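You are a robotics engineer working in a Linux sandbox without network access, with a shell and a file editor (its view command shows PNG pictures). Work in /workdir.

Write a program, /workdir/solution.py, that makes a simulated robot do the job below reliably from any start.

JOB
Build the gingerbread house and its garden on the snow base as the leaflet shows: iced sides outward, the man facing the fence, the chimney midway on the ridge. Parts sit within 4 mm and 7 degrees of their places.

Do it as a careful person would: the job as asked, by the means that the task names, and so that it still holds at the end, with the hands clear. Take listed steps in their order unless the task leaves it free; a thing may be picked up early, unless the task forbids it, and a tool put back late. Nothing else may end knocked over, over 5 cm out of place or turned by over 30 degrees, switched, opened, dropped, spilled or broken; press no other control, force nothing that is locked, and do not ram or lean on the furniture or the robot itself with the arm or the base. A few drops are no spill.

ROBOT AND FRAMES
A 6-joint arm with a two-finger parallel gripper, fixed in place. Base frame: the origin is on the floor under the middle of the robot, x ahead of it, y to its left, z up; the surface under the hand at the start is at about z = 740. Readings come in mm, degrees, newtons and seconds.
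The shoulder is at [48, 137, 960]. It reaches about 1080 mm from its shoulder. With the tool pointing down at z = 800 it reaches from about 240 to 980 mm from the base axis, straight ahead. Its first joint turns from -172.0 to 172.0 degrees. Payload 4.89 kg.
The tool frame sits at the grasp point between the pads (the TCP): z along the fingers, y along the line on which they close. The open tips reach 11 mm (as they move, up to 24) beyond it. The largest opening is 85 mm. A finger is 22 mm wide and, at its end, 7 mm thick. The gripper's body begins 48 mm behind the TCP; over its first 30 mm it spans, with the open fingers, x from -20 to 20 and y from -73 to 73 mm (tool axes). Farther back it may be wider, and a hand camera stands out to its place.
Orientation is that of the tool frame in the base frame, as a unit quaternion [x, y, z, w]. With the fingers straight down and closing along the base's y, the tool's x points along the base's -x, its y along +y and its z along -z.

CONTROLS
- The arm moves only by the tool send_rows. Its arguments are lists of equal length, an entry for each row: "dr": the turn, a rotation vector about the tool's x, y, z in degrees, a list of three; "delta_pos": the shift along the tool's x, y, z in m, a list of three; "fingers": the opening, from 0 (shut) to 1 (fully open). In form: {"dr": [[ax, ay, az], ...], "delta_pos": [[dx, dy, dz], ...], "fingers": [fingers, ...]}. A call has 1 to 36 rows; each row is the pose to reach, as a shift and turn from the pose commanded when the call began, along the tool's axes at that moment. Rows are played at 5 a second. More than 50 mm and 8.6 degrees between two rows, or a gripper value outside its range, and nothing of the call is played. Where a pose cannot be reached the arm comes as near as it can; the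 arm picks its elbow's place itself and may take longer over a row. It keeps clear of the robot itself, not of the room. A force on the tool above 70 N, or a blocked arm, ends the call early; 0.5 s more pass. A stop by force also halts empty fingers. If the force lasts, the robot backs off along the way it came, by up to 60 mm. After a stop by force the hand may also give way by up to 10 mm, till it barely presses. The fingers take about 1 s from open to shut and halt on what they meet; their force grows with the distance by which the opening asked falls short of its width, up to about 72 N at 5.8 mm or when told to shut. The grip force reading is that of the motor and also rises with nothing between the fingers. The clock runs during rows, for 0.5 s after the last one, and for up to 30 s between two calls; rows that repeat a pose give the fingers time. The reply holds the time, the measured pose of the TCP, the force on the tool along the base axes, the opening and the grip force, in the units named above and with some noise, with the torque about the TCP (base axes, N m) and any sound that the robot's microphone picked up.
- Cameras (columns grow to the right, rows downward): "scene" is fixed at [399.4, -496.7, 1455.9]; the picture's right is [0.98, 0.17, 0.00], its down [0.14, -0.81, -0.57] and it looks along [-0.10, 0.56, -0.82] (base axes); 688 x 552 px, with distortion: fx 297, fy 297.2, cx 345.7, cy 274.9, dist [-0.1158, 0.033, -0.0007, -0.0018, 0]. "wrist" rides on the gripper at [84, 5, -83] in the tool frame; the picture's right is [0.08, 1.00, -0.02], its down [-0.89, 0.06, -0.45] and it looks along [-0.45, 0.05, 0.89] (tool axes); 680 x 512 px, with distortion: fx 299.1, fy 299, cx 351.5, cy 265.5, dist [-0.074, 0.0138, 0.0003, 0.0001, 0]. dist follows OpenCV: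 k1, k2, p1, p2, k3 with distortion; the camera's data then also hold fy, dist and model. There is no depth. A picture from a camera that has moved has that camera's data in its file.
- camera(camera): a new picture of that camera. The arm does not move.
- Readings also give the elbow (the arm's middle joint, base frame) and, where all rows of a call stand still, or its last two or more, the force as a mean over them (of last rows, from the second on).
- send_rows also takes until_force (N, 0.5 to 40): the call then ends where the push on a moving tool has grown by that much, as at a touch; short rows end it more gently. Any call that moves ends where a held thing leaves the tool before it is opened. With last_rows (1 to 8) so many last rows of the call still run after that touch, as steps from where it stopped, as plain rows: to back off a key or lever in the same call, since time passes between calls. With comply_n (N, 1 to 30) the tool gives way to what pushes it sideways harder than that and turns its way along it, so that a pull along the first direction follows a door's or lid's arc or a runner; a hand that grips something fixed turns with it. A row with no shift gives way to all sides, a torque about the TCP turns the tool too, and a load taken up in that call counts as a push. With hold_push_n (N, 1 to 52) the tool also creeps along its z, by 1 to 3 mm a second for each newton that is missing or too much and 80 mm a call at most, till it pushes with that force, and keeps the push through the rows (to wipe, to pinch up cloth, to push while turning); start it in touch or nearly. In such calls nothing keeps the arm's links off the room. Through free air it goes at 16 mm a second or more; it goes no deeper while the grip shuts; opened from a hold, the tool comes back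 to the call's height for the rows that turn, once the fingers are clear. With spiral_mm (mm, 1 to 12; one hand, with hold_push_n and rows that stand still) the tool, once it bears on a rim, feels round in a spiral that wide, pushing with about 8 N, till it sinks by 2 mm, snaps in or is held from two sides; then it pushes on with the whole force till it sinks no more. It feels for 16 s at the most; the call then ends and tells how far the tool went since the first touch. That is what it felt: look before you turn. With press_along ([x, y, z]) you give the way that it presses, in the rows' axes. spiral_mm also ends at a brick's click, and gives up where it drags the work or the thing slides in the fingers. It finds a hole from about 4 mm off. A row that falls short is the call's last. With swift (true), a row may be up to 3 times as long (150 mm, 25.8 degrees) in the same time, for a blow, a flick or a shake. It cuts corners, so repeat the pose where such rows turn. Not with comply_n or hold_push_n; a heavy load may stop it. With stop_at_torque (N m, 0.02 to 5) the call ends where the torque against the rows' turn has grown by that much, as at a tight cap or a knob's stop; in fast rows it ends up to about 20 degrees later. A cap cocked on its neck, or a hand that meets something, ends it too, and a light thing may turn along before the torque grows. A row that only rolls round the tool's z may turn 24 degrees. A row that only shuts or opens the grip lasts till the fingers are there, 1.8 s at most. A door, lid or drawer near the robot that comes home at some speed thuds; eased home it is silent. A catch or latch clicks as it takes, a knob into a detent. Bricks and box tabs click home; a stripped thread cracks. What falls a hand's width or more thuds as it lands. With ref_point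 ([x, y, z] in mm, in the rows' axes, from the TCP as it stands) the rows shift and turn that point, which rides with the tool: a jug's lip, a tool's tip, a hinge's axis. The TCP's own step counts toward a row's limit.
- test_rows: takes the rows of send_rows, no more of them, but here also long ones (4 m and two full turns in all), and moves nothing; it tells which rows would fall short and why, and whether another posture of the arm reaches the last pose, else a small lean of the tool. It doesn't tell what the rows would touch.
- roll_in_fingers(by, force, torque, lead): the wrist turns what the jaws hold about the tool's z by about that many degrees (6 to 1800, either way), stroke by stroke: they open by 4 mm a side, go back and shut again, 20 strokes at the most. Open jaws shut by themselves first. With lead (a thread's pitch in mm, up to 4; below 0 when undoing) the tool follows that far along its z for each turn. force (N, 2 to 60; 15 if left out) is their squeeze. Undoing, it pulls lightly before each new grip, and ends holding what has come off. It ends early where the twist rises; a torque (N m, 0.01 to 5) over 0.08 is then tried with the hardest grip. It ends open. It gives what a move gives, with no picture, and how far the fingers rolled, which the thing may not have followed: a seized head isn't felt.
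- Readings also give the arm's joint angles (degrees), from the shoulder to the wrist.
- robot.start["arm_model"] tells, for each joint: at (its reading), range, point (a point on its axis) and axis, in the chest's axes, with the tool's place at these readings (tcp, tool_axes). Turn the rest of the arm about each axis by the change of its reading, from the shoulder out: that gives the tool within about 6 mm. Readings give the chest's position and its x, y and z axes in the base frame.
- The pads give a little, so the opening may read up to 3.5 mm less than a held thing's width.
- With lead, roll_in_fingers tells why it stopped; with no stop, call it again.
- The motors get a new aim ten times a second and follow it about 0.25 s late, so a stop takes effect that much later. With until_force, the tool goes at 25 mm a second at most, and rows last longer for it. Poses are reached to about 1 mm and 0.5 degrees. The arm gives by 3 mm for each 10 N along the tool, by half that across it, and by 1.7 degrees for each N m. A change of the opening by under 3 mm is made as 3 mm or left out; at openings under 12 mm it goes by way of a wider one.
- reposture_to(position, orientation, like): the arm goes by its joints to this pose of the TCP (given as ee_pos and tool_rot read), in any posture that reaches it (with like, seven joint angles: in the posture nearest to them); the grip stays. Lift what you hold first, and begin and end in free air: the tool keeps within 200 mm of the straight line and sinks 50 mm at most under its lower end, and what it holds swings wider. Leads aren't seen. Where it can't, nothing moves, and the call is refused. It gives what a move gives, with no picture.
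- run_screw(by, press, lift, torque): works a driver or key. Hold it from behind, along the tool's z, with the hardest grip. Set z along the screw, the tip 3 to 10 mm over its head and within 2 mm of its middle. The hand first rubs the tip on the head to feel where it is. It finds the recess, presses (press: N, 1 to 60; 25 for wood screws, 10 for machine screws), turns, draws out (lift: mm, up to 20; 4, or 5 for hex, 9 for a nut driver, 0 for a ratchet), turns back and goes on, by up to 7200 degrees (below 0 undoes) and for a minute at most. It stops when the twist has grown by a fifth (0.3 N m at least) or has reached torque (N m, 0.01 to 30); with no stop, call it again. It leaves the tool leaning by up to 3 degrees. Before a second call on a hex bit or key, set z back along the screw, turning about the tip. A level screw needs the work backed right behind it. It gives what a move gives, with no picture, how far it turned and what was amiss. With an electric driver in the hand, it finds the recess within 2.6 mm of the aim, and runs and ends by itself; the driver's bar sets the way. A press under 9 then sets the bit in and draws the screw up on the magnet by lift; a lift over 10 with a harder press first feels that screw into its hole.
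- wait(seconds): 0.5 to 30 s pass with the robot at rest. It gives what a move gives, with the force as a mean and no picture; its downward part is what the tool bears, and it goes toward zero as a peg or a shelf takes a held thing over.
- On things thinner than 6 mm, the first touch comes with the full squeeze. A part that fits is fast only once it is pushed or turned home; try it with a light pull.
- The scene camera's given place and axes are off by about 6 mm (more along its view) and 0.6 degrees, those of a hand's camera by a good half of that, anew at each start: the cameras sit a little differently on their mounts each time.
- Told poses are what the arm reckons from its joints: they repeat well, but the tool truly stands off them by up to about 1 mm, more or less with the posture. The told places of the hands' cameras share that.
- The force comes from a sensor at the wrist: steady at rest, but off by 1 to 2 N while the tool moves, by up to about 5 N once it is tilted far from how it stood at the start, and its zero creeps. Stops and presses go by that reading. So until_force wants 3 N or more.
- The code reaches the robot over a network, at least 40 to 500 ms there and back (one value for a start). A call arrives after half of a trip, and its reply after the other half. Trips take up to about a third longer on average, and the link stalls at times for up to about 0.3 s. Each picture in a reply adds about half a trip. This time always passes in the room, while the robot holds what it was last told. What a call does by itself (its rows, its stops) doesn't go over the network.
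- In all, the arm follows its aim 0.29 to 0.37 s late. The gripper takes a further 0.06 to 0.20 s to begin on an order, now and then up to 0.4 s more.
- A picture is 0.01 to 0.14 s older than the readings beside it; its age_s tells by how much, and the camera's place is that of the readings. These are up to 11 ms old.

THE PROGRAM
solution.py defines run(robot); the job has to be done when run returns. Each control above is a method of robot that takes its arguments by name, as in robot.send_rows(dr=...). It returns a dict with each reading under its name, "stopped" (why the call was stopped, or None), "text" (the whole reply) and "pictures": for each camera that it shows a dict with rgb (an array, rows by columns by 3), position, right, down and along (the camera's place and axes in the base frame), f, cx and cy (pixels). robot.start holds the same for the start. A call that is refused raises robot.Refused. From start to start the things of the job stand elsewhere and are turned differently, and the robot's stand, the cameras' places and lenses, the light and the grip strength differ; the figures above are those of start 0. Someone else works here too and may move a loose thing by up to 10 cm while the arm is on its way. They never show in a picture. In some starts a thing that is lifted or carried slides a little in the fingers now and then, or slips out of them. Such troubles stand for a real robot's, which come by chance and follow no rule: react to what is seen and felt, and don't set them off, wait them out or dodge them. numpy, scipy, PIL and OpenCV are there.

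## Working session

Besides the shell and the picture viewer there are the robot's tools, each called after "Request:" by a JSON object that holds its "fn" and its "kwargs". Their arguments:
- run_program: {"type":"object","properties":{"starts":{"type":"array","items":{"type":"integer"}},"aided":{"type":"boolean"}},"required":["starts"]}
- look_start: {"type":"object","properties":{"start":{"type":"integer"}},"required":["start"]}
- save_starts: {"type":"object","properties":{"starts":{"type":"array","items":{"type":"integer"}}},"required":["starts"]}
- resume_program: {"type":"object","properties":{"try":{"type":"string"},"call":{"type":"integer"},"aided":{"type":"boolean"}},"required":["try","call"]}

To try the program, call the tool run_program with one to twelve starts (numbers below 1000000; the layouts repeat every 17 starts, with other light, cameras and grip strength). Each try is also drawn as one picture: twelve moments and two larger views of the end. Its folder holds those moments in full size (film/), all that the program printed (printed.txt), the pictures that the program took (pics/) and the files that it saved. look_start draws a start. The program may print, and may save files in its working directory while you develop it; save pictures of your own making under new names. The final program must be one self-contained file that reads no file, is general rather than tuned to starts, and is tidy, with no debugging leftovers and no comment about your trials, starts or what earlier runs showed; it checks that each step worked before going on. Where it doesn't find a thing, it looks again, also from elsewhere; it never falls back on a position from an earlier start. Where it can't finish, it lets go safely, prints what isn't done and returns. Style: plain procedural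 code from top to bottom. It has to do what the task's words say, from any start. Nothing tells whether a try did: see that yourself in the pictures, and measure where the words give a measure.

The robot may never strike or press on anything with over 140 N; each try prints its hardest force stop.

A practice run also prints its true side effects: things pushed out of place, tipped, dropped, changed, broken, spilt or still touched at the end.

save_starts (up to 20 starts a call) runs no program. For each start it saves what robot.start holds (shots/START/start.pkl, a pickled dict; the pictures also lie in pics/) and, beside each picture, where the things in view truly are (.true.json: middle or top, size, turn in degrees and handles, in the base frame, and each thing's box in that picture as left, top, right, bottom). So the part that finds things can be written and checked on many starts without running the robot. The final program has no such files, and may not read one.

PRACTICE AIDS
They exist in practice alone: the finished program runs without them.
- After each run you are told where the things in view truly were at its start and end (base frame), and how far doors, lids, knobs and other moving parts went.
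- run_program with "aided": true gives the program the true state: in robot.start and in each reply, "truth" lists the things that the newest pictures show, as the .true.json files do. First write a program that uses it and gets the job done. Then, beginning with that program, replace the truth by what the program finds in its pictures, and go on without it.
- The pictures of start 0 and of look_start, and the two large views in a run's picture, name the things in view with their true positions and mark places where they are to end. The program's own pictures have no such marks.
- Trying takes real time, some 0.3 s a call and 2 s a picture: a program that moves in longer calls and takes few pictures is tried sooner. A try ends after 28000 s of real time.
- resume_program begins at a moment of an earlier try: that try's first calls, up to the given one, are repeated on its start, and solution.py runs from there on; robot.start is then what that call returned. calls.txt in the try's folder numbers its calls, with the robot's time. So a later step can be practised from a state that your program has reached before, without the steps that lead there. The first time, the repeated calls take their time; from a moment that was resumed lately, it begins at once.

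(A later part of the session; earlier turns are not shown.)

```bash
cd /workdir && cat dev/p3_vision.py dev/p4_finding.py dev/p5_things.py
```

```text
# ---------------------------------------------------------------- pictures

def new_thing(kind, pose, shape=None):
    shape = shape or W.shapes[kind]
    corners = np.concatenate([apply(piece.frame, piece.bounds) for piece in shape])
    return SimpleNamespace(kind=kind, pose=pose, shape=shape, radius=norm(np.ptp(corners, axis=0)) / 2,
                           middle=(corners.min(axis=0) + corners.max(axis=0)) / 2, doubtful=False)


def middle_of(thing):
    return apply(thing.pose, thing.middle)


def without(things, unwanted):
    return [thing for thing in things if not any(thing is other for other in unwanted)]


def as_picture(data, hand=None):
    """A camera's data in the form used here; hand is the hand as it stood, for its own camera."""
    told = shift(*data["position"])
    axes = np.array([data["right"], data["down"], data["along"]]).T
    told[:3, :3] = Rotation.from_matrix(axes).as_matrix()
    return SimpleNamespace(
        told=told, hand=hand, cache={},
        rgb=cv2.GaussianBlur(np.asarray(data["rgb"], np.float32), (0, 0), 0.7),
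        focal=np.array([data["f"], data.get("fy", data["f"])]),
        centre=np.array([data["cx"], data["cy"]]),
        dist=np.array(data.get("dist", np.zeros(5)), float))


def camera_of(picture):
    return picture.told @ W.mount_error if picture.hand else picture.told


def project(picture, points, camera=None):
    """The pixels of points; those that the lens can't see lie far outside the picture."""
    local = apply(inv(camera_of(picture) if camera is None else camera), points)
    depth = np.maximum(local[..., 2], 1e-3)
    x, y = local[..., 0] / depth, local[..., 1] / depth
    k1, k2, p1, p2, k3 = picture.dist
    rr = np.minimum(x * x + y * y, 4.0)
    gain = 1 + rr * (k1 + rr * (k2 + rr * k3))
    bent = np.stack([x * gain + 2 * p1 * x * y + p2 * (rr + 2 * x * x),
                     y * gain + 2 * p2 * x * y + p1 * (rr + 2 * y * y)], axis=-1)
    return np.where(rr[..., None] < 4.0, bent * picture.focal + picture.centre, -999.0)


def sample(image, pixels):
    """The image's values at pixels, for an array of pixels of any shape."""
    flat = pixels.reshape(-1, 2).astype(np.float32)
    grid = np.pad(flat, ((0, 512 - len(flat) % 512), (0, 0))).reshape(-1, 512, 2)
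    values = cv2.remap(image, grid, None, cv2.INTER_LINEAR, borderMode=cv2.BORDER_REPLICATE)
    values = values.reshape(-1, *image.shape[2:])[:len(flat)]
    return values.reshape(pixels.shape[:-1] + image.shape[2:])


def in_frame(picture, pixels, border=5):
    size = np.array(picture.rgb.shape[1::-1])
    return ((pixels > border) & (pixels < size - 1 - border)).all(axis=-1)


def in_sight(picture, points, owner=None, others=()):
    """Which points the picture shows, past their owner, the other things and the hand."""
    seen = in_frame(picture, project(picture, points))
    eye = camera_of(picture)[:3, 3]
    screens = [(thing, 0.8) for thing in others if thing is not owner]
    screens += [(thing, margin) for thing, margin in ((owner, -0.4), (picture.hand, 1.5)) if thing]
    for thing, margin in screens:
        if seen.any():
            seen[seen] = ~hidden_by(thing, points[seen], eye, margin)
    return seen


def visible_edges(picture, things, others=()):
    """Points, directions and weights of the edges of things that the picture should show."""
    eye, found = camera_of(picture)[:3, 3], []
    for thing in things:
        rows = []
        for piece in thing.shape:
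            points, along, face, other_face = np.moveaxis(piece.edges @ thing.pose[:3, :3].T, 1, 0)
            points = points + thing.pose[:3, 3]
            view = unit(eye - points)
            facing = np.sort([(face * view).sum(1), (other_face * view).sum(1)], axis=0)
            if piece.turned:
                keep, weight = abs(facing[0]) < 0.07, np.ones(len(points))
                along = unit(np.cross(face, view))
            else:
                keep = (facing[1] > 0.04) & (abs((along * view).sum(1)) < 0.985)
                weight = np.where(facing[0] < 0.04, 1.0, 0.25) * norm(np.cross(along, view))
            rows.append(np.c_[points, along, weight][keep])
        rows = np.concatenate(rows)
        found.append(rows[in_sight(picture, rows[:, :3], thing, [*things, *others])])
    found = np.concatenate(found)
    return found[:, :3], found[:, 3:6], found[:, 6]


def edge_normals(picture, points, along):
    direction = unit(project(picture, points + 0.5 * along) - project(picture, points))
    return direction[:, ::-1] * (1, -1)


# ---------------------------------------------------------------- fitting edges

FAINT = 0.03


def nearest_edges(picture, pixels, normals, radius):
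    """For each pixel, the offset along its normal to the likeliest edge, and that edge's clarity."""
    steps = np.arange(-int(radius) - 3, int(radius) + 4)
    sideways = normals[:, ::-1] * (1, -1)
    grid = (pixels[:, None, None] + steps[:, None, None] * normals[:, None, None]
            + np.array([[-1.3], [0], [1.3]]) * sideways[:, None, None])
    profile = sample(picture.rgb, grid).mean(axis=2)
    slope = norm(profile[:, 2:] - profile[:, :-2]) / 2
    before, peak, after = slope[:, :-2], slope[:, 1:-1], slope[:, 2:]
    offsets = steps[2:-2] + np.clip(0.5 * (before - after) / (before - 2 * peak + after - 1e-6), -1, 1)
    contrast = peak / (norm(profile[:, 2:-2]) + 35) * ((peak >= before) & (peak > after))
    best = np.argmax(np.sqrt(contrast) * np.exp(-(offsets / radius) ** 2), axis=1)
    offsets, contrast = offsets[np.arange(len(best)), best], contrast[np.arange(len(best)), best]
    return offsets, contrast ** 2 / (contrast ** 2 + FAINT ** 2)


def fit_edges(pictures, edges, pixels_for, values, spread, radii):
    """Adjust values till pixels_for(picture, points, values) lie on edges in the pictures.

    spread tells how far from zero each value is likely to be, and radii how far to look for
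    edges in each round. Returns the values and the share of the edges that were found.
    """
    free = np.flatnonzero(spread)
    prior = np.diag(1 / np.array(spread, float)[free] ** 2)
    nudges = np.eye(len(values))[free] * 0.01
    normals = [edge_normals(picture, points, along) for picture, (points, along, _) in zip(pictures, edges)]
    weights = np.concatenate([weight for _, _, weight in edges])
    values, share = np.array(values, float), 0.0
    for radius in radii if weights.sum() > 3 else ():
        slopes, found = [], []
        for picture, (points, _, _), normal in zip(pictures, edges, normals):
            pixels = pixels_for(picture, points, values)
            slopes.append([((pixels_for(picture, points, values + nudge) - pixels) * normal).sum(1) * 100
                           for nudge in nudges])
            found.append(nearest_edges(picture, pixels, normal, radius))
        slopes = np.concatenate(slopes, axis=1).T
        offsets, clarity = np.concatenate(found, axis=1)
        step = np.zeros(len(free))
        for tolerance in (radius, radius / 2, radius / 3, radius / 3):
            trust = weights * clarity / (1 + ((offsets - slopes @ step) / tolerance) ** 2) ** 2
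            weighted = slopes.T * trust / max(1.0, radius / 2) ** 2
            step = np.linalg.solve(weighted @ slopes + prior, weighted @ offsets - prior @ values[free])
        values[free] += step
        share = np.average(clarity * np.exp(-((offsets - slopes @ step) / 1.3) ** 2), weights=weights)
    return values, share


def nudged(frame, values):
    """The move that shifts and turns things by six values, taken in the given frame."""
    return frame @ shift(*values[:3]) @ turn(*values[3:6]) @ inv(frame)


def moved(things, move):
    return [new_thing(thing.kind, move @ thing.pose, thing.shape) for thing in things]


def refine(things, pictures, spread, others=(), frame=None, radius=5.0):
    """The small common move that makes things fit the pictures, and how well they then fit."""
    frame = things[0].pose if frame is None else frame
    values, others = np.zeros(6), without(others, things)
    for radii in ((radius, radius * 0.6), (max(2.0, radius * 0.4), 2.0, 1.5)):
        move = nudged(frame, values)
        edges = [visible_edges(picture, moved(things, move), others) for picture in pictures]

        def pixels_for(picture, points, trial):
            return project(picture, apply(nudged(frame, trial) @ inv(move), points))

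        values, share = fit_edges(pictures, edges, pixels_for, values, spread, radii)
    return nudged(frame, values), share


def edge_maps(picture, blur):
    """For each of eight directions, how clear an edge with that normal runs near each pixel."""
    if ("edges", blur) not in picture.cache:
        dx, dy = (cv2.Sobel(picture.rgb, cv2.CV_32F, *order) / 8 for order in ((1, 0), (0, 1)))
        level = (norm(picture.rgb) + 35) ** 2
        even, odd = (dx * dx - dy * dy).sum(2) / level, (2 * dx * dy).sum(2) / level
        scale = np.hypot(even, odd) + (1.3 * FAINT) ** 2
        disc = cv2.getStructuringElement(cv2.MORPH_ELLIPSE, (2 * blur - 1,) * 2)
        maps = []
        for angle in range(0, 360, 45):
            agree = np.maximum((even * float(cosd(angle)) + odd * float(sind(angle))) / scale, 0)
            maps.append(cv2.GaussianBlur(cv2.dilate(agree ** 2, disc), (0, 0), 0.6 * blur))
        maps = np.array(maps) - 0.5 * np.roll(maps, 4, axis=0)
        picture.cache["edges", blur] = (maps * 120).astype(np.int8)
    return picture.cache["edges", blur]


def search(things, pictures, moves, shifts, others=(), blur=3):
    """Try each move of the things with each shift; for each move, its best score and whole move."""
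    results, others = [], without(others, things)
    for move in moves:
        total, weight_sum = np.zeros(len(shifts)), 10.0
        for picture in pictures:
            points, along, weight = visible_edges(picture, moved(things, move), others)
            some = slice(None, None, len(points) // 150 + 1)
            points, along, weight = points[some], along[some], weight[some]
            normals = edge_normals(picture, points, along)
            bins = np.round(atand(normals[:, 1], normals[:, 0]) / 22.5).astype(int) % 8
            pixels = project(picture, points + shifts[:, None])
            inside = in_frame(picture, pixels, 0)
            pixels = np.round(pixels * inside[..., None]).astype(int)
            total += (edge_maps(picture, blur)[bins, pixels[..., 1], pixels[..., 0]] * inside) @ weight
            weight_sum += weight.sum()
        results.append((total.max() / weight_sum / 120, shift(*shifts[total.argmax()]) @ move))
    return sorted(results, key=lambda result: -result[0])


def disc_of_shifts(radius, step, axes=np.eye(3)[:2]):
    ticks = np.arange(-(radius // step), radius // step + 1) * step
    grid = np.array(list(product(ticks, ticks)))
    return grid[norm(grid) <= radius + step / 2] @ axes


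# ---------------------------------------------------------------- finding the base

def rays(picture, pixels):
    """The directions in which pixels look."""
    bent = (np.reshape(pixels, (-1, 1, 2)) - picture.centre) / picture.focal
    straight = cv2.undistortPoints(bent, np.eye(3), picture.dist)[:, 0]
    return np.c_[straight, np.ones(len(straight))] @ camera_of(picture)[:3, :3].T


def on_level(picture, pixels, height):
    eye, ways = camera_of(picture)[:3, 3], rays(picture, pixels)
    return eye + ways * (height - eye[2]) / np.minimum(ways[:, 2:], -0.05)


def white_plates(picture):
    """Poses and scales of bright patches that are shaped like the base's top."""
    whiteness = picture.rgb.min(axis=2)
    for level in np.linspace(0.45, 0.85, 5) * np.percentile(whiteness, 99):
        mask = cv2.morphologyEx((whiteness > level).astype(np.uint8), cv2.MORPH_OPEN, np.ones((3, 3)))
        for contour in cv2.findContours(mask, cv2.RETR_LIST, cv2.CHAIN_APPROX_NONE)[0]:
            if len(contour) > 150:
                outline = on_level(picture, contour, W.table + BASE_TOP)[:, :2].astype(np.float32)
                middle, sides, angle = cv2.minAreaRect(outline)
                scales = np.sort(sides) / (237, 277)
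                filled = cv2.contourArea(outline) / (np.prod(sides) + 1)
                if abs(scales - 1).max() < 0.2 and filled > 0.75:
                    pose = shift(*middle, W.table) @ turn(z=angle + 90 * (sides[0] < sides[1]))
                    yield filled - 2 * np.ptp(scales), pose, scales.mean()


def calibrate(pose, scale, pictures, rounds=((18, 14, 11, 9), (8, 6, 5, 4), (3, 2, 2, 1.5))):
    """Fit the base's pose, the kit's scale and the camera's seat on the hand, all at once."""
    seat = W.mount_error
    for radii in rounds:
        base = new_thing("base", pose, kit_shapes(scale)["base"])

        def pixels_for(picture, points, trial):
            points = apply(nudged(pose, trial) @ pose, apply(inv(pose), points) * (1 + trial[6] / 100))
            return project(picture, points, picture.told @ seat @ shift(*trial[7:10]) @ turn(*trial[10:]))

        values, share = fit_edges(pictures, [visible_edges(picture, [base]) for picture in pictures],
                                  pixels_for, np.zeros(13), [20, 20, 20, 0, 0, 5, 5, 5, 5, 5, 1, 1, 1], radii)
        pose, scale = nudged(pose, values) @ pose, scale * (1 + values[6] / 100)
        seat = seat @ shift(*values[7:10]) @ turn(*values[10:])
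    return share, pose, scale, seat


# ---------------------------------------------------------------- depth

def depth_points(left, right):
    """Points and their colours from two pictures side by side, in the left camera's frame."""
    camera, other = camera_of(left), camera_of(right)
    baseline = norm(other[:3, 3] - camera[:3, 3])
    across = unit(other[:3, 3] - camera[:3, 3])
    down = unit(np.cross(camera[:3, 2], across))
    columns, rows = np.meshgrid(np.arange(-440, 360), np.arange(-260, 260))
    ways = np.dstack([columns / 300, rows / 300, np.ones(rows.shape)]) @ [across, down, np.cross(across, down)]
    images, usable = [], []
    for picture in (left, right):
        pixels = project(picture, camera_of(picture)[:3, 3] + ways)
        images.append(sample(picture.rgb, pixels).astype(np.uint8))
        usable.append(in_frame(picture, pixels, 2) & (sample(hand_mask(picture), pixels) == 0))
    matcher = cv2.StereoSGBM_create(8, 96, 5, 500, 2400, 1, 31, 12, 80, 1, cv2.STEREO_SGBM_MODE_SGBM_3WAY)
    disparity = matcher.compute(*images) / 16
    partner = np.clip(np.arange(rows.shape[1]) - disparity, 0, None).astype(int)
    good = (disparity > 12) & usable[0] & np.take_along_axis(usable[1], partner, axis=1)
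    return ways[good] * (300 * baseline / disparity[good, None]) @ camera[:3, :3], images[0][good]


def hand_mask(picture):
    if "hand" not in picture.cache:
        mask = np.zeros(picture.rgb.shape[:2], np.uint8)
        for piece in picture.hand.shape:
            pixels = project(picture, apply(picture.hand.pose, piece.edges[:, 0]))
            if (pixels[:, 0] > -999).any():
                cv2.fillConvexPoly(mask, cv2.convexHull(pixels[pixels[:, 0] > -999].astype(np.int32)), 1)
        picture.cache["hand"] = cv2.dilate(mask, np.ones((17, 17)))
    return picture.cache["hand"]


# ---------------------------------------------------------------- colours

# Shares of red, green and blue under white light, how far they may stray, and the least brightness.
COLOURS = {"white": ((0.335, 0.335, 0.33), 0.04, 0.6),
           "pink": ((0.42, 0.265, 0.315), 0.055, 0.45),
           "green": ((0.32, 0.48, 0.20), 0.09, 0.08),
           "brown": ((0.54, 0.31, 0.15), 0.12, 0.05),
           "red": ((0.61, 0.19, 0.20), 0.12, 0.25),
           "yellow": ((0.50, 0.40, 0.10), 0.08, 0.42),
           "purple": ((0.34, 0.22, 0.44), 0.12, 0.15)}


def measure_white(pictures):
    points = apply(W.base.pose, W.base.shape[0].skin[1::2])
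    colours = np.concatenate([sample(picture.rgb, project(picture, points))[in_sight(picture, points)]
                              for picture in pictures])
    unclipped = colours[colours.max(axis=1) <= np.percentile(colours.max(axis=1), 25)]
    return np.median(unclipped / unclipped[:, 1:2], axis=0) * np.median(colours[:, 1])


def likeness(colours, name):
    """How well colours agree with a named one, from 0 to 1."""
    shares, stray, least = COLOURS[name]
    balanced = colours / W.white + 0.005
    total = balanced.sum(axis=-1)
    tint, named = balanced / total[..., None] - 1 / 3, np.subtract(shares, 1 / 3)
    if name not in ("white", "pink"):
        tint *= np.minimum(1, norm(named) / (norm(tint) + 1e-6))[..., None]
    return np.exp(-(norm(tint - named) / stray) ** 2) * np.minimum(total / (3 * least), 1) ** 3


def colour_fit(things, pictures, others=()):
    """How well the pictures show the colours of things where they would be."""
    seen = {}
    for picture, thing in product(pictures, things):
        for piece in thing.shape:
            if piece.colour:
                points = apply(thing.pose, piece.skin)
                owner = None if piece.turned else thing
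                points = points[in_sight(picture, points, owner, without([*things, *others], [thing]))]
                colours = sample(picture.rgb, project(picture, points))
                seen.setdefault(piece.colour, []).extend(likeness(colours, piece.colour))
    return np.mean([np.sum(values) / (len(values) + 2) for values in seen.values() if values] or [0])


# ---------------------------------------------------------------- maps of the table

CELL = 4.0
GRID = np.dstack(np.meshgrid(np.arange(-100, 1300, CELL), np.arange(-1200, 1200, CELL), indexing="ij"))


def cells_of(points):
    index = np.round((points[..., :2] - GRID[0, 0]) / CELL).astype(int)
    index = np.clip(index, 0, np.array(GRID.shape[:2]) - 1)
    return index[..., 0], index[..., 1]


def level(height):
    return np.dstack([GRID, np.broadcast_to(height, GRID.shape[:2])])


def height_map(clouds):
    """The heights over the table that two clouds of depth points agree on. What is unseen counts as tall."""
    maps = np.zeros((len(clouds) + 2, *GRID.shape[:2]), np.float32)
    views = np.zeros(GRID.shape[:2])
    for heights, (picture, points, _) in zip(maps, clouds):
        points = apply(camera_of(picture), points)
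        np.maximum.at(heights, cells_of(points), points[:, 2] - W.table)
        views += norm(GRID - on_level(picture, picture.centre, W.table)[0, :2]) < 410
    return np.maximum(ndimage.median_filter(np.sort(maps, axis=0)[-2], 3), 250 * (views < 2))


def colour_map(pictures, colour, height):
    """How much each cell at that height shows the colour; near pictures count most."""
    spots = level(height)
    total, weight_sum = np.zeros(GRID.shape[:2]), np.full(GRID.shape[:2], 0.03)
    for picture in pictures:
        distance = norm(spots - camera_of(picture)[:3, 3])
        near = distance < 700
        pixels = project(picture, spots[near])
        weight = in_frame(picture, pixels) * (sample(hand_mask(picture), pixels) == 0)
        weight = weight * (400 / np.maximum(distance[near], 300)) ** 6
        total[near] += weight * likeness(sample(picture.rgb, pixels), colour)
        weight_sum[near] += weight
    return total / weight_sum


def peaks(field, radius, count):
    """The places of the clearest spots of about that radius in a map."""
    blobs = (ndimage.gaussian_filter(field, 0.5 * radius / CELL)
             - ndimage.gaussian_filter(field, 1.5 * radius / CELL))
    tops = (blobs == ndimage.maximum_filter(blobs, int(3 * radius / CELL))) & (blobs > 0.03)
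    return GRID[tops][np.argsort(-blobs[tops])[:count]]


def sheet_side(frame, rough, outward, pictures):
    """Where a leaflet's white margin ends on one side; its depth points tell that only roughly."""
    sides = rough + outward * np.arange(-60, 61)
    points = apply(frame, [[(0.58 * z, -side, z) for z in range(5, 160, 10)] for side in sides])
    total, count = np.zeros(len(sides) - 10), 10.0
    for picture in pictures:
        if norm(camera_of(picture)[:3, 3] - points[60, 0]) < 650:
            pixels = project(picture, points)
            seen = in_frame(picture, pixels) & (sample(hand_mask(picture), pixels) == 0)
            colours = sample(picture.rgb, pixels)
            white = likeness(2.5 * colours, "white") * seen
            step = norm(colours[4:-6] - colours[10:]) / (norm(colours[4:-6]) + 20) * seen[10:]
            total += (np.minimum(step, 0.3) * np.sqrt(white[4:-6] * white[:-10])).sum(axis=1)
            count += seen[10:].sum(axis=1)
    clarity = total / count
    return sides[10 + clarity.argmax()] + 3 * outward if clarity.max() > 0.08 else rough + 15 * outward


def find_leaflets(clouds):
    """The leaflets, which are white sheets that lean back by 30 degrees, as things to keep clear of."""
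    points = np.concatenate([apply(camera_of(picture), points[likeness(1.5 * colours, "white") > 0.4])
                             for picture, points, colours in clouds]) - (0, 0, W.table)
    points = np.unique(np.round(points[(points[:, 2] > 35) & (points[:, 2] < 240)] / 5), axis=0) * 5
    leaflets = []
    while len(points) > 400 and len(leaflets) < 3:
        sheets = []
        for yaw in range(-100, 100):
            foot = points @ (cosd(yaw), sind(yaw), -0.58)
            counts, bounds = np.histogram(foot, np.arange(0, 1400, 3))
            middle = bounds[ndimage.uniform_filter(counts, 3).argmax()] + 1.5
            sheets.append((abs(foot - middle) < 5, yaw, middle))
        on_sheet, yaw, foot = max(sheets, key=lambda sheet: sheet[0].sum())
        counts, bounds = np.histogram(points[on_sheet] @ (sind(yaw), -cosd(yaw), 0), range(-1500, 1500, 10))
        stretches = ndimage.label(ndimage.binary_closing(counts > 5, iterations=2))[0]
        stretch = stretches == np.bincount(stretches, counts * (stretches > 0)).argmax()
        if counts[stretch].sum() < 300 or points[on_sheet, 2].std() < 20:
            break
        span = bounds[:-1][stretch]
        frame, half = turn(z=yaw) @ shift(foot, -span.mean()), np.ptp(span) / 2 + 5
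        for tolerance in (15, 10, 6):
            x, y, z = apply(inv(frame), points).T
            near = (abs(x - 0.58 * z) < tolerance) & (abs(y) < half)
            slant, offset = np.polyfit(y[near], (x - 0.58 * z)[near], 1)
            frame = frame @ shift(offset) @ turn(z=-atand(slant, 1))
        frame = shift(z=W.table) @ frame
        sides = [sheet_side(frame, half * outward, outward, [cloud[0] for cloud in clouds]) for outward in (-1, 1)]
        shape = [prism([(-4, 0), (170, 0), (170, 300)], *sides, frame=UPRIGHT)]
        leaflets.append(new_thing("leaflet", frame, shape))
        points = points[distance_to(leaflets[-1], points + (0, 0, W.table)) > 60]
    return leaflets


# ---------------------------------------------------------------- finding the parts

RACKED = {"wall rack": [("side wall", 0, -57), ("side wall", 0, -19), ("gable", 0, 19), ("gable", 0, 57)],
          "figure rack": [("fence", -45, -57), ("fence", -45, -19), ("man", 45, -19),
                          ("lower tree", -45, 19), ("lower tree", -45, 57),
                          ("upper tree", 45, 19), ("upper tree", 45, 57)]}

# The spot by which each loose thing is noticed: its colour, its radius and its place on the thing.
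SPOTS = {"wall rack": (None, 60, (0, 0, 50)),
         "figure rack": ("green", 70, (-5, 38, 45)),
         "roof": ("pink", 11, (0, -4.7, 20)),
         "chimney": ("white", 14, (0, 0, 40)),
         "pop": ("pink", 10, (0, 0, POP_STICK)),
         "window gable": ("brown", 50, (0, 0, 48)),
         "door gable": ("brown", 50, (0, 0, 48)),
         "side wall": ("brown", 40, (0, 0, 35)),
         "fence": ("brown", 25, (0, 0, 20)),
         "man": ("brown", 20, (0, 0, 32)),
         "lower tree": ("green", 20, (0, 0, 35)),
         "upper tree": ("green", 20, (0, 0, 25)),
         **{colour + " gumdrop": (colour, 8, (0, 0, 14)) for colour in GUMDROP_HOLES}}

# How far a fit may shift and turn a thing, along and about x, y and z.
ON_TABLE, ANYHOW = (6, 6, 0.5, 0.2, 0.2, 6), (4, 4, 3, 4, 4, 4)


def is_round(kind):
    return kind == "pop" or "gumdrop" in kind


def resting_poses(kind):
    """The ways in which a thing rests on the table, the handiest first. Lying, its top is toward -x."""
    face, back, side, other_side = (turn(y=-90) @ turn(z=angle) for angle in (90, 270, 0, 180))
    if kind == "pop":
        tilts = [turn(y=-81.5)]
    elif kind in ("side wall", "chimney"):
        tilts = [np.eye(4), side, other_side, face, back]
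    elif kind == "roof" or kind in RACKED:
        tilts = [np.eye(4)]
    else:
        tilts = [np.eye(4), side] if is_round(kind) else [np.eye(4), face, back]
    return [shift(z=W.table - apply(tilt, edge_points(W.shapes[kind]))[:, 2].min()) @ tilt for tilt in tilts]


def likely_poses(kind):
    """The poses in which a loose thing is looked for: flat parts lie, and a pop may be propped up."""
    rests = resting_poses(kind)
    if kind == "pop":
        return rests + [rests[0] @ nudged(shift(z=POP_STICK * W.scale), (0, 0, 0, 0, -18, 0))]
    return rests[-2:] if kind in FLAT else rests


def group_at(kind, pose):
    """A thing, followed by the parts that stand in it if it is a rack."""
    return [new_thing(kind, pose)] + [
        new_thing(part, pose @ shift(x * W.scale, y * W.scale, RACK_FLOOR * W.scale))
        for part, x, y in RACKED.get(kind, [])]


def best_pictures(pictures, point, others, count):
    around = point + 12 * np.array([(0, 0, 1), (1, 1, 0), (1, -1, 0), (-1, 1, 0), (-1, -1, 0)])
    seeing = [picture for picture in pictures if in_sight(picture, around, None, others).mean() > 0.5]
    return sorted(seeing, key=lambda picture: norm(camera_of(picture)[:3, 3] - point))[:count]


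def best_fit(group, pictures, radius, yaws=(0,), spread=ON_TABLE, pivot=None):
    """Fit things anew, within a radius and some turns. Returns the score and the move."""
    pivot = shift(*middle_of(group[0])) if pivot is None else pivot
    others = without(W.things, group)
    moves = [pivot @ turn(z=yaw) @ inv(pivot) for yaw in yaws]
    shifts = disc_of_shifts(radius, np.interp(radius, (4, 10, 60), (1, 2, 4.5)))
    fits = []
    for _, move in search(group, pictures[:3], moves, shifts, others, 2 + (radius > 4))[:4]:
        nudge, share = refine(moved(group, move), pictures, spread, others, move @ pivot)
        colour = colour_fit(moved(group, nudge @ move), pictures, others)
        fits.append((share * np.sqrt(colour), nudge @ move))
    return max(fits, key=lambda fit: fit[0])


def fit_at(kind, rest, place, pictures):
    """The best fit of a resting thing with its spot near a place: its score and its group."""
    _, radius, spot = SPOTS[kind]
    spot = apply(rest, np.multiply(spot, W.scale))
    pivot = shift(*place, spot[2])
    group = group_at(kind, shift(*place - spot[:2]) @ rest)
    pictures = best_pictures(pictures, pivot[:3, 3], W.things, 5)
    if not pictures:
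        return 0.0, group
    step = {"chimney": 15, "roof": 6}.get(kind, 30 if "gumdrop" in kind else 8)
    yaws = [0] if "gumdrop" in kind and rest[2, 2] > 0.9 else range(0, 360, step)
    score, move = best_fit(group, pictures, 0.75 * radius, yaws, ON_TABLE, pivot)
    score *= np.interp(norm(place - W.base.pose[:2, 3]), (600, 900), (1, 0.6))
    return score * (1 if kind == "pop" or rest[2, 2] > 0.9 else 0.85), moved(group, move)


def candidates(kind, pictures):
    """Fits of a kind of thing at the places where its spot may show, the best first."""
    colour, radius, spot = SPOTS[kind]
    rests = likely_poses(kind)
    height = apply(rests[0], np.multiply(spot, W.scale))[2]
    field = colour_map(pictures, colour, height) if colour else 1.0 * (abs(W.heights - 90) < 45)
    places = [place for place in peaks(field, radius, 12)
              if all(distance_to(thing, [(*place, height)])[0] > 3 for thing in W.things)]
    fits = []
    for place in places[:6]:
        fits.append(max((fit_at(kind, rest, place, pictures) for rest in rests), key=lambda fit: fit[0]))
        if fits[-1][0] > 0.48 and "gumdrop" not in kind:
            break
    return sorted(fits, key=lambda fit: -fit[0])


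def update_clutter():
    """Take the known things out of the map of heights; what is left, widened, is clutter."""
    W.heights[W.heights < 26] = 0
    for thing in W.things:
        raised = np.nonzero(W.heights * (norm(GRID - middle_of(thing)[:2]) < thing.radius + 45))
        top, margin = (290, 40) if thing.kind == "leaflet" else (110, 22)
        columns = level(W.table)[raised] + np.arange(5, top, 20)[:, None, None] * (0, 0, 1)
        W.heights[raised] *= distance_to(thing, columns).min(axis=0) > margin
    W.clutter = ndimage.maximum_filter(ndimage.grey_opening(W.heights, 2), 5)
```

```bash
cd /workdir && cat dev/p6_travel.py dev/p8_plan.py; cat dev/hooks.py
```

```text
# ---------------------------------------------------------------- keeping clear

class Trouble(Exception):
    """A step did not work."""


ROOMY = 25.0
NO_LOAD = np.empty((0, 3))


def arm_points(tool):
    """Points along the wrist's links and the forearm."""
    coords = arm_coords(tool)
    end = forearm_end(coords)
    bend = np.clip((norm(end) ** 2 + UPPER_ARM ** 2 - FOREARM ** 2) / (2 * norm(end) * UPPER_ARM), -1, 1)
    rise = atand(end[1], end[0]) + np.degrees(np.arccos(bend))
    corners = apply(shift(*SHOULDER) @ turn(z=coords[0]), [
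        (UPPER_ARM * cosd(rise), 0, UPPER_ARM * sind(rise)), (end[0], 0, end[1]), (end[0], WRIST_SIDE, end[1])])
    corners = np.r_[corners, apply(tool, [(0, 0, -HAND_LENGTH), (0, 0, -200)])]
    return np.linspace(corners[:-1], corners[1:], 9).reshape(-1, 3)


def clearance(tool, width, things, load=NO_LOAD):
    """How far the arm, the hand and a load, as points in the tool's frame, stay from everything."""
    points, room = hand_points(round(width))
    links = arm_points(tool)
    points = np.r_[apply(tool, points), links, apply(tool, load)]
    room = np.r_[room, np.full(len(links), 68.0), np.zeros(len(load))]
    height = points[:, 2] - room - W.table
    least = min(ROOMY, height.min(), max(3.0, (height - W.clutter[cells_of(points)]).min()))
    for thing in things:
        near = norm(points - middle_of(thing)) < room + (thing.radius + max(least, 0))
        if near.any():
            least = min(least, (distance_to(thing, points[near]) - room[near]).min())
    return least


def surroundings():
    return without(W.things, [W.held])


def load_points():
    return apply(inv(W.grip), edge_points(W.held.shape)) if W.held else NO_LOAD


# ---------------------------------------------------------------- getting about

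def sweep(start, end):
    """Poses that take the arm evenly from one set of arm coordinates to another."""
    for count in range(1, 300):
        poses = [arm_pose(within_reach(coords)) for coords in np.linspace(start, end, count + 1)]
        steps = (gap(a, b) for a, b in zip(poses, poses[1:]))
        if all(distance < 42 and angle < 8 for distance, angle in steps):
            return poses[1:] + poses[-1:]
    raise Trouble("there is no smooth way there")


def room_at(pose):
    return clearance(pose, max(W.width, W.opening), surroundings(), load_points())


def lead_out(pose):
    """Poses from this one to where the arm can rise freely: back along the tool, if need be."""
    ways = []
    for back in (0, 40, 80):
        poses = [pose @ shift(z=-step) for step in range(0, back + 1, 20)]
        rising = [shift(z=rise) @ poses[-1] for rise in range(15, 151, 15)]
        if reachable(poses[-1]) or not back:
            ways.append((min(10, *map(room_at, poses + rising)) - back / 50, poses))
    return max(ways, key=lambda way: way[0])[1]


def travel(target):
    """Go to a pose in free air, over whatever is in the way or may have been put there."""
    leaving, arriving = lead_out(W.aim), lead_out(target)[::-1]
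    start, end = arm_coords(leaving[-1]), arm_coords(arriving[0])
    tightest = min(map(room_at, leaving + arriving))
    lowest = max(start[2], end[2])
    if norm(W.aim[:2, 3] - target[:2, 3]) > 70:
        hanging = max(30, *(-(load_points() @ pose[2, :3]).min(initial=0) for pose in (W.aim, target)))
        lowest = max(lowest, W.table + 60 + hanging)
    ways = []
    for height in np.arange(lowest, max(lowest, W.table + 430) + 1, 30):
        corners = [start, *[np.r_[coords[:2], height, coords[3:]] for coords in (start, end)], end]
        legs = [sweep(a, b) if abs(a - b).max() > 0.1 else [] for a, b in zip(corners, corners[1:])]
        up, over, down = (min(map(room_at, leg), default=ROOMY) for leg in legs)
        if min(up, over, down) > min(tightest - 1, 1.5):
            ways.append((min(over, 20) + min(up, down, 8), leaving[1:] + sum(legs, []) + arriving))
            if over >= (20 if len(legs[1]) > 3 else 0.8 * tightest):
                break
    if not ways:
        raise Trouble("there is no free way for the arm")
    if not follow(max(ways, key=lambda way: way[0])[1]):
        raise Trouble("the arm was stopped on its way")


def glide(target, step=15.0, **options):
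    return follow(line(W.aim, target, step), **options)


def set_fingers(opening):
    opening = float(np.clip(opening, 0, OPEN))
    if abs(opening - W.opening) > 0.5:
        W.opening = opening
        follow([W.aim] * 3)


# ---------------------------------------------------------------- looking

def hand_at(pose):
    return new_thing("hand", pose, hand_shape(round(W.width))[:-1])


def take_picture():
    if W.held:
        W.held.pose = W.tool @ inv(W.grip)
    W.picture = as_picture(W.robot.camera(camera="wrist")["pictures"]["wrist"], hand_at(W.tool))
    return W.picture


def view_of(point, distance, pitch, roll, spin):
    """Arm coordinates from which the hand's camera sees a point past the fingers."""
    spot = apply(W.mount, distance * unit(np.array([0, -0.15, 1])))
    coords = np.array([bearing(point), 600, 900, pitch, roll, spin], float)
    for _ in range(8):
        miss = apply(turn(z=-coords[0]), point - apply(arm_pose(coords), spot))
        coords[:3] += atand(miss[1], norm((point - SHOULDER)[:2])), miss[0], miss[2]
    return coords


def roomy_pose(coords):
    """The nearest pose, inward and upward, at which the hand has ample room; or None."""
    for back in range(0, 161, 20):
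        pose = arm_pose(within_reach(np.add(coords, [0, -0.6 * back, back, 0, 0, 0])))
        if reachable(pose) and clearance(pose, OPEN, surroundings(), load_points()) >= ROOMY:
            return pose
    return None


def pictures_from(views, opening=OPEN):
    pictures = []
    for pose in map(roomy_pose, views):
        if pose is not None:
            travel(pose)
            if not W.held:
                set_fingers(opening)
            pictures.append(take_picture())
    return pictures


def second_view(pose, thing):
    """Arm coordinates near a pose from which a thing shows well, and at a wide angle to the view from there."""
    middle, points = middle_of(thing), apply(thing.pose, edge_points(thing.shape)[::7])
    first, spin = unit((pose @ W.mount)[:3, 3] - middle), arm_coords(pose)[5]

    def merit(view):
        tool = roomy_pose(view)
        if tool is None:
            return 0.0
        picture = SimpleNamespace(**{**vars(W.picture), "told": tool @ W.mount, "hand": hand_at(tool)})
        way = picture.told[:3, 3] - middle
        shown = in_sight(picture, points, None, without(W.things, [thing])).mean()
        return min(0.5, norm(np.cross(unit(way), first))) * shown / max(norm(way), 200)

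    return max([arm_coords(pose @ shift(-10, side, -25)) for side in (-85, 85)]
               + [view_of(middle, 200, *lean, spin) for lean in ((0, -20), (0, 20), (25, 0), (-20, 0))], key=merit)


def scan(swings, radius, pitch=0):
    """Take pairs of pictures from high up, and note their depth points."""
    for swing in swings:
        for left in pictures_from([(swing, radius, W.table + 330, pitch, 0, 0)]):
            travel(shift(*40 * left.told[:3, 0]) @ W.aim)
            W.clouds.append((left, *depth_points(left, take_picture())))
    W.things = [thing for thing in W.things if thing.kind != "leaflet"] + find_leaflets(W.clouds)
    W.heights = height_map(W.clouds)
    update_clutter()


def look_at(point, distance=230, count=2):
    spin = float(np.clip(arm_coords(W.tool)[5], -150, 150))
    leans = [(5, -12), (5, 12), (25, 0), (-15, 0)][:count]
    return pictures_from([view_of(point, distance, pitch, roll, spin) for pitch, roll in leans])


# ---------------------------------------------------------------- the survey

BASE_VIEWS = ((300, 0, 0, 0), (280, 22, 0, 0), (250, 0, -20, 80), (250, 15, 0, 160),
              (250, -20, 0, 0), (250, 0, 20, -80), (250, 0, 0, -160))


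def best_plate(pictures):
    plates = [plate for picture in pictures for plate in white_plates(picture)]
    return max(plates, key=lambda plate: plate[0])[1:] if plates else None


def find_base():
    """Scan the table, find the base and set the camera right by it."""
    plate = best_plate([as_picture(W.robot.camera(camera="scene")["pictures"]["scene"])])
    middle = bearing((plate[0] if plate else W.tool)[:3, 3])
    for aside in (0, 50, -50):
        scan(middle + aside + np.array([-65, -38, -11, 16]), 430)
        scan(middle + aside + np.array([28, 10, -8, -26, -44, -62]), 750)
        pictures = [cloud[0] for cloud in W.clouds]
        plate = best_plate(pictures)
        if plate:
            pose, scale = plate
            pictures += pictures_from([view_of(apply(pose, (0, 0, 40)), *view) for view in BASE_VIEWS])
            fits = [calibrate(pose @ turn(z=half_turn), scale, pictures) for half_turn in (0, 180)]
            share, pose, scale, seat = max(fits, key=lambda fit: fit[0])
            if share > 0.58:
                W.mount_error, W.scale, W.table, W.shapes = seat, scale, pose[2, 3], kit_shapes(scale)
                W.base = new_thing("base", pose)
                W.white = measure_white(pictures)
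                W.things = [W.base, *find_leaflets(W.clouds)]
                W.heights = height_map(W.clouds)
                update_clutter()
                return pictures
    raise Trouble("the snow base was not found")


def find(kind, pictures):
    """A further thing of that kind, as its group, or None. Doubtful places get a close look."""
    fits = candidates(kind, pictures)
    scores = [fit[0] for fit in fits] + [0, 0]
    note("find", kind, scores[:3], fits[0][1][0].pose[:3, 3] if fits else "")  # DEV
    if scores[0] > 0.33 and scores[0] - scores[1] > 0.27:
        return fits[0][1]
    closer = []
    for score, group in fits[:3]:
        if score > max(0.12, scores[0] - 0.27):
            spot = apply(group[0].pose, np.multiply(SPOTS[kind][2], W.scale))
            views = look_at(spot, 200 + SPOTS[kind][1], 3)
            closer += [fit_at(kind, rest, spot[:2], views) for rest in likely_poses(kind)]
    score, group = max(closer, key=lambda fit: fit[0], default=(0, None))
    note("closer", [fit[0] for fit in closer])  # DEV
    return group if score > 0.35 else None


def find_all(kinds, pictures):
    """Add things of these kinds to the known ones, looking from elsewhere for those not seen."""
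    missing = list(kinds)
    swings = bearing(W.base.pose[:3, 3]) + np.arange(-80, 51, 18)
    for further in ([], [(swing, 760, W.table + 260, 25, 0, 160) for swing in swings],
                    [(swing, 400, W.table + 260, -10, 0, 0) for swing in swings[::-1]]):
        if missing:
            pictures = pictures + pictures_from(further)
        for kind in list(missing):
            group = find(kind, pictures)
            if group:
                W.things += group
                missing.remove(kind)
                update_clutter()


# ---------------------------------------------------------------- grips

# Where a flat part can be pinched by its edges: x, z, the slant of the closing line, and the width.
PEG_X, PEG_Z = on_slope(52.5, 8)
PEGS = [(PEG_X * side, PEG_Z, SLOPE * side, 13.4) for side in (-1, 1)]
PINCHES = {"window gable": PEGS, "door gable": PEGS,
           "side wall": [(x, 35, 90, 70) for x in (-30, 0, 30)],
           "fence": [(0, 29, 0, 64)],
           "man": [(0, 45.5, 0, 48.4), (0, 64, 0, 20)],
           "lower tree": [(0, 57.5, 0, 32.6), (0, 40, 0, 45)],
           "upper tree": [(0, 40, 0, 32), (0, 22.3, 0, 45)]}


def edge_grips(kind):
    """Grips for a flat part that lies on a face: the fingertips stop short of that face."""
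    for (x, z, slant, width), face, lean in product(PINCHES.get(kind, []), (90, 270), (45, 60, 90, 120, 135)):
        frame = shift(x * W.scale, 0, z * W.scale) @ turn(y=slant) @ turn(z=face)
        corner = shift(W.shapes[kind][0].bounds[0, 2] + 1.5) @ turn(y=lean)
        yield 6.0, frame @ corner @ shift(11 * np.sign(90 - lean)) @ DOWN, width


def face_grips(kind, spin):
    """Grips on the two faces of a part or of its knob, cap or ball; a wide, centred hold costs least."""
    handle = new_thing(kind, np.eye(4), [W.shapes[kind][kind in ("roof", "chimney")]])
    frame = shift(*handle.middle) @ turn(z=spin)
    half = abs(apply(inv(frame), edge_points(handle.shape))).max(axis=0)
    face = disc_of_shifts(norm(half), max(1.0, half.max() / 20), np.eye(3)[::2])
    face = face[distance_to(handle, apply(frame, face + (0, half[1] - 0.5, 0))) < 0.1]
    tips = disc_of_shifts(norm(half) + 8, 2.5 + half.max() / 14, np.eye(3)[::2])
    if is_round(kind):
        face = face[abs(face[:, 0]) < 0.1][3:-3]
    body = apply(inv(frame), edge_points(W.shapes[kind]))
    body = body[abs(body[:, 1]) > half[1] + 1.5]
    for lean, tip in product(range(-75, 76, 15), tips):
        fingers = shift(*tip) @ turn(y=lean) @ DOWN
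        across, _, along = ((face - tip) @ fingers[:3, :3]).T
        touched = (abs(across) < 9.5) & (along < -1) & (along > -37)
        if touched.sum() < min(3, len(face)) or along[abs(across) < 20].min() < -45:
            continue
        beside = (body - tip) @ fingers[:3, :3]
        if ((abs(beside[:, 0]) < 13 + 9 * (beside[:, 2] < -36)) & (beside[:, 2] < 2)).any():
            continue
        patch = np.c_[across, along][touched]
        spread = norm(patch - patch.mean(axis=0)).mean() + (3 if is_round(kind) else 0.5)
        lever = half[0] + abs(face[touched, 0].mean())
        cost = 0.5 * lever / spread + (patch[:, 0].mean() / 6) ** 2 + 8 / (1 - patch[:, 1].mean())
        yield cost + abs(lean) / 40, frame @ fingers, 2 * half[1]


@lru_cache(maxsize=None)
def grips_for(kind, scale):
    """Ways to hold a part, the firmest first: a cost, the tool's pose on the part, and the width.

    A roof is gripped across only: squeezed lengthwise, its holes would miss the pegs.
    """
    grips = list(edge_grips(kind))
    for rank, spin in enumerate({"roof": (0,), "chimney": (0, 90)}.get(kind, (0,))):
        grips += [(cost + rank, tips, width) for cost, tips, width in face_grips(kind, spin)]
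    found = []
    for (cost, tips, width), side in product(grips, (0, 180)):
        tool = tips @ turn(z=side) @ shift(z=-tip_reach(width))
        foot_hidden = is_round(kind) and tool[2, 0] > 0.4
        found.append((cost + 3 * foot_hidden, tool, width))
    return sorted(found, key=lambda grip: grip[0])


# ---------------------------------------------------------------- planning a move

SLACK = 8.0
UP = np.array([0.0, 0.0, 1.0])


def twins(kind, pose):
    """The poses in which a part looks as in this one; a lying round part keeps its y axis level."""
    if is_round(kind) and abs(pose[2, 2]) > 0.9:
        return [pose @ turn(z=angle) for angle in range(0, 360, 15)]
    if is_round(kind):
        pose = pose @ turn(z=atand(pose[2, 1], pose[2, 0]))
    one_sided = kind in ("window gable", "door gable", "side wall", "man", "roof")
    return [pose] if one_sided else [pose, pose @ turn(z=180)]


def stances(kind, poses):
    """Poses at which a part may be taken or left, with costs. Far off, it may rock in its slot."""
    found = [(0.0, twin) for pose in poses for twin in twins(kind, pose)]
    for _, pose in list(found):
        outward = pose[:2, 3] - SHOULDER[:2]
        if kind in FLAT and pose[2, 2] > 0.99 and norm(outward) > 870:
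            found.append((2.0, pose @ turn(x=3 * np.sign(outward @ pose[:2, 1]))))
    return found


def pose_cost(tool, width, way_out, things, limit=np.inf):
    """How awkward it is to grip or let go at a pose and to move the part along way_out."""
    if tool[2, 2] > -0.3:
        return np.inf
    coords = arm_coords(tool)
    cost = (3 * (1 + tool[2, 2]) + max(0, abs(coords[5]) - 150) / 15
            + max(0, norm(forearm_end(coords)) - 780) / 15)
    room = ROOMY
    for pose in (tool, tool @ shift(z=-45), shift(*35 * way_out) @ tool,
                 tool @ shift(z=-20), shift(*15 * way_out) @ tool):
        if cost + max(0, 7 / room - 0.7) >= limit or not reachable(pose):
            return np.inf
        room = min(room, clearance(pose, min(OPEN, width + SLACK), things))
        if room < 1:
            return np.inf
    return cost + max(0, 7 / room - 0.7)


def best_stance(choices, grip, width, things, limit=np.inf, straight_up=True):
    """The cheapest of some stances for a grip, and its cost, if that is under the limit."""
    best = None
    for extra, pose in choices:
        cost = extra + pose_cost(pose @ grip, width, UP if straight_up else pose[:3, 2], things, limit - extra)
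        if cost < limit:
            best, limit = pose, cost
    return best, limit


def plan_move(parts, places):
    """The best choice of one of the parts, one of the places and a grip that suits both; or None."""
    kind, best, least = parts[0].kind, None, 30.0
    ends = stances(kind, places)
    for (firmness, grip, width), part in product(grips_for(kind, W.scale), parts):
        if best and firmness > (best.firmness + least) / 2:
            break
        things = without(W.things, [part])
        start, taking = best_stance(stances(kind, [part.pose]), grip, width, things, least - firmness)
        if start is not None:
            end, putting = best_stance(ends, grip, width, things, least - firmness - taking, kind != "roof")
            if end is not None:
                least = firmness + taking + putting
                best = SimpleNamespace(part=part, grip=grip, width=width, start=start, end=end,
                                       cost=least, firmness=firmness)
    return best


def blemish(spot):
    """The share of the table round a spot that did not look like plain table in the survey."""
    points = disc_of_shifts(70, 3) + (*spot, W.table)
    shares = []
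    for picture in best_pictures([cloud[0] for cloud in W.clouds], points.mean(axis=0), [], 3):
        colours = sample(picture.rgb, project(picture, points[in_sight(picture, points)]))
        usual = np.median(colours, axis=0)
        odd = norm(unit(colours) - unit(usual)) / 0.06 + abs(np.log(norm(colours) / norm(usual))) / 0.5
        shares.append((odd > 1).mean())
    return np.mean(shares or [1])


def table_places(part):
    """For each way in which a part rests, the handiest first, poses for it on a free spot of the table."""
    def merit(spot):
        ring = np.c_[np.r_[arc(30, *spot), arc(70, *spot)], np.full(40, W.table + 5)]
        room = min(distance_to(thing, [(*spot, W.table + 5)])[0] for thing in without(W.things, [part]))
        return min(room, 130) - 100 * W.clutter[cells_of(ring)].any() - abs(norm(spot - SHOULDER[:2]) - 570) / 8

    spots = [a + (b - a) * part_way for a, b, part_way in product(W.spots, W.spots, (0.2, 0.4))]
    spot = max(sorted(spots, key=merit)[-30:], key=lambda spot: merit(spot) - 600 * blemish(spot))
    frame = shift(*spot) @ turn(z=bearing(spot))
    for rest in resting_poses(part.kind):
        centred = shift(*-apply(rest, part.middle)[:2]) @ rest
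        yield [frame @ turn(z=yaw) @ centred for yaw in (range(0, 360, 45) if rest[2, 2] > 0.9 else (-40, 40))]


def parking_places(part):
    """Where a part can be left: its rack, if any, with the poses in it; then None with poses on the table."""
    others = without(W.things, [part])
    for rack in [thing for thing in others if thing.kind in RACKED]:
        slots = [slot.pose for slot in group_at(rack.kind, rack.pose)[1:] if part.kind.endswith(slot.kind)
                 and all(gap(thing.pose, slot.pose)[0] > 10 for thing in others)]
        if slots:
            yield rack, [slot @ turn(z=half_turn) for slot in slots for half_turn in (0, 180)]
    for places in table_places(part):
        yield None, places


def leaflet_steps():
    """The parts in the leaflet's order, each with its place in the base's own frame."""
    def at(x, y, yaw=0, z=0.0):
        return shift(x * W.scale, y * W.scale, (BASE_FLOOR + z) * W.scale) @ turn(z=yaw)

    roof_x, roof_z = on_slope(42.5, 0)
    return [("window gable", at(0, HOUSE_Y + 55, 180)),
            *[("side wall", at(51.5 * side, HOUSE_Y, 90 * side)) for side in (-1, 1)],
            ("door gable", at(0, HOUSE_Y - 55)),
            *[("roof", at(roof_x * side, HOUSE_Y, 90 * side, roof_z) @ turn(x=SLOPE)) for side in (-1, 1)],
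            ("chimney", at(0, HOUSE_Y, 0, APEX + 7 / cosd(SLOPE) - 11.4)),
            *[("lower tree", at(108 * side, HOUSE_Y)) for side in (-1, 1)],
            *[("upper tree", at(108 * side, HOUSE_Y, 90, 17.5)) for side in (-1, 1)],
            *[(colour + " gumdrop", at(*hole)) for colour, hole in GUMDROP_HOLES.items()],
            *[("pop", at(*hole)) for hole in POP_HOLES],
            ("man", at(88, -52)),
            *[("fence", at(58 * side, -102)) for side in (-1, 1)]]


# ---- dev hooks
import pickle as _pk, time as _time, traceback as _tb
np.set_printoptions(precision=1, suppress=True, linewidth=200)
_LOG = []; _PICS = []; _STATES = []; _CALLS = []
def _fmt(a):
    if isinstance(a, (float, np.floating)): return '%.2f' % a
    if isinstance(a, (list, tuple)): return '(' + ' '.join(map(_fmt, a)) + ')'
    if isinstance(a, np.ndarray): return '[' + ' '.join('%.1f' % x for x in a.ravel()) + ']'
    return str(a)
def six(p): return np.r_[p[:3, 3], rotvec(p)]
def truth_gap(thing):
    T = [t for t in (_PICS[-1]['truth'] or [] if _PICS else []) if thing.kind.split()[-1] in t['name'] and thing.kind.split()[0] in t['name']]
    if not T: return 'T?'
    m = middle_of(thing); t = min(T, key=lambda t: norm(t['centre'] - m))
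    return 'T' + _fmt((t['centre'] - m) @ thing.pose[:3, :3]) + '/%.0f' % (t['tilt'] - np.degrees(np.arccos(min(1, thing.pose[2, 2]))))
def note(*a):
    s = 'c%d p%d t%.0f ' % (getattr(W, 'calls', 0), len(_PICS), getattr(W, 't', 0)) + ' '.join(map(_fmt, a))
    if not hasattr(W, 'calls'):
        if getattr(W, 'verbose', 0): print(s)
        return
    _LOG.append(s)
    _STATES.append(dict(text=s, pics=len(_PICS), tool=W.tool, grip=getattr(W, 'grip', None), things=[(t.kind, t.pose, t is W.held, any(t is b for b in W.built.values())) for t in W.things]))
class _Spy:
    def __init__(s, r): s.r = r; s.start = r.start; s.Refused = r.Refused; W.calls = 0
    def __getattr__(s, k):
        def f(**kw):
            W.calls += 1; r = getattr(s.r, k)(**kw); W.t = r.get('t', getattr(W, 't', 0))
            if k == 'camera':
                p = dict(r['pictures'][kw['camera']]); p.pop('rgb')
                _PICS.append(dict(pic=p, cam=kw['camera'], tool=W.tool, width=W.width, truth=r.get('truth'), call=W.calls))
            else:
                _CALLS.append((W.calls, {q: v for q, v in kw.items() if q not in ('dr', 'delta_pos', 'fingers')}, {q: v for q, v in r.items() if q not in ('pictures', 'truth', 'text')}))
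                ex = {q: r[q] for q in r if q not in s.start and q not in ('mean force', 'truth') and not q.startswith(('joints allow', 'stopped in', 'stops so'))}
                if ex or (r['stopped'] and 'as was asked' not in r['stopped']): note('REPLY', (r['stopped'] or '')[:70], str(ex)[:150], np.array(r['wrist_force']))
            return r
        return f
_run = run
def run(robot):
    t0 = _time.time(); c0 = _time.process_time()
    try: _run(_Spy(robot))
    except Exception: note('CRASH', _tb.format_exc()); print(_tb.format_exc()[-600:])
    finally:
        open('log.txt', 'w').write('\n'.join(_LOG) + '\n')
        keep = {k: getattr(W, k, None) for k in ('mount', 'mount_error', 'scale', 'table', 'white', 'clutter', 'heights', 'spots')}
        _pk.dump(dict(pics=_PICS, states=_STATES, calls=_CALLS, W=keep, leaflets=[t.shape for t in W.things if t.kind == 'leaflet']), open('state.pkl', 'wb'))
        print('real %.0f cpu %.0f troubles %d' % (_time.time() - t0, _time.process_time() - c0, sum('TROUBLE' in l for l in _LOG)))
```

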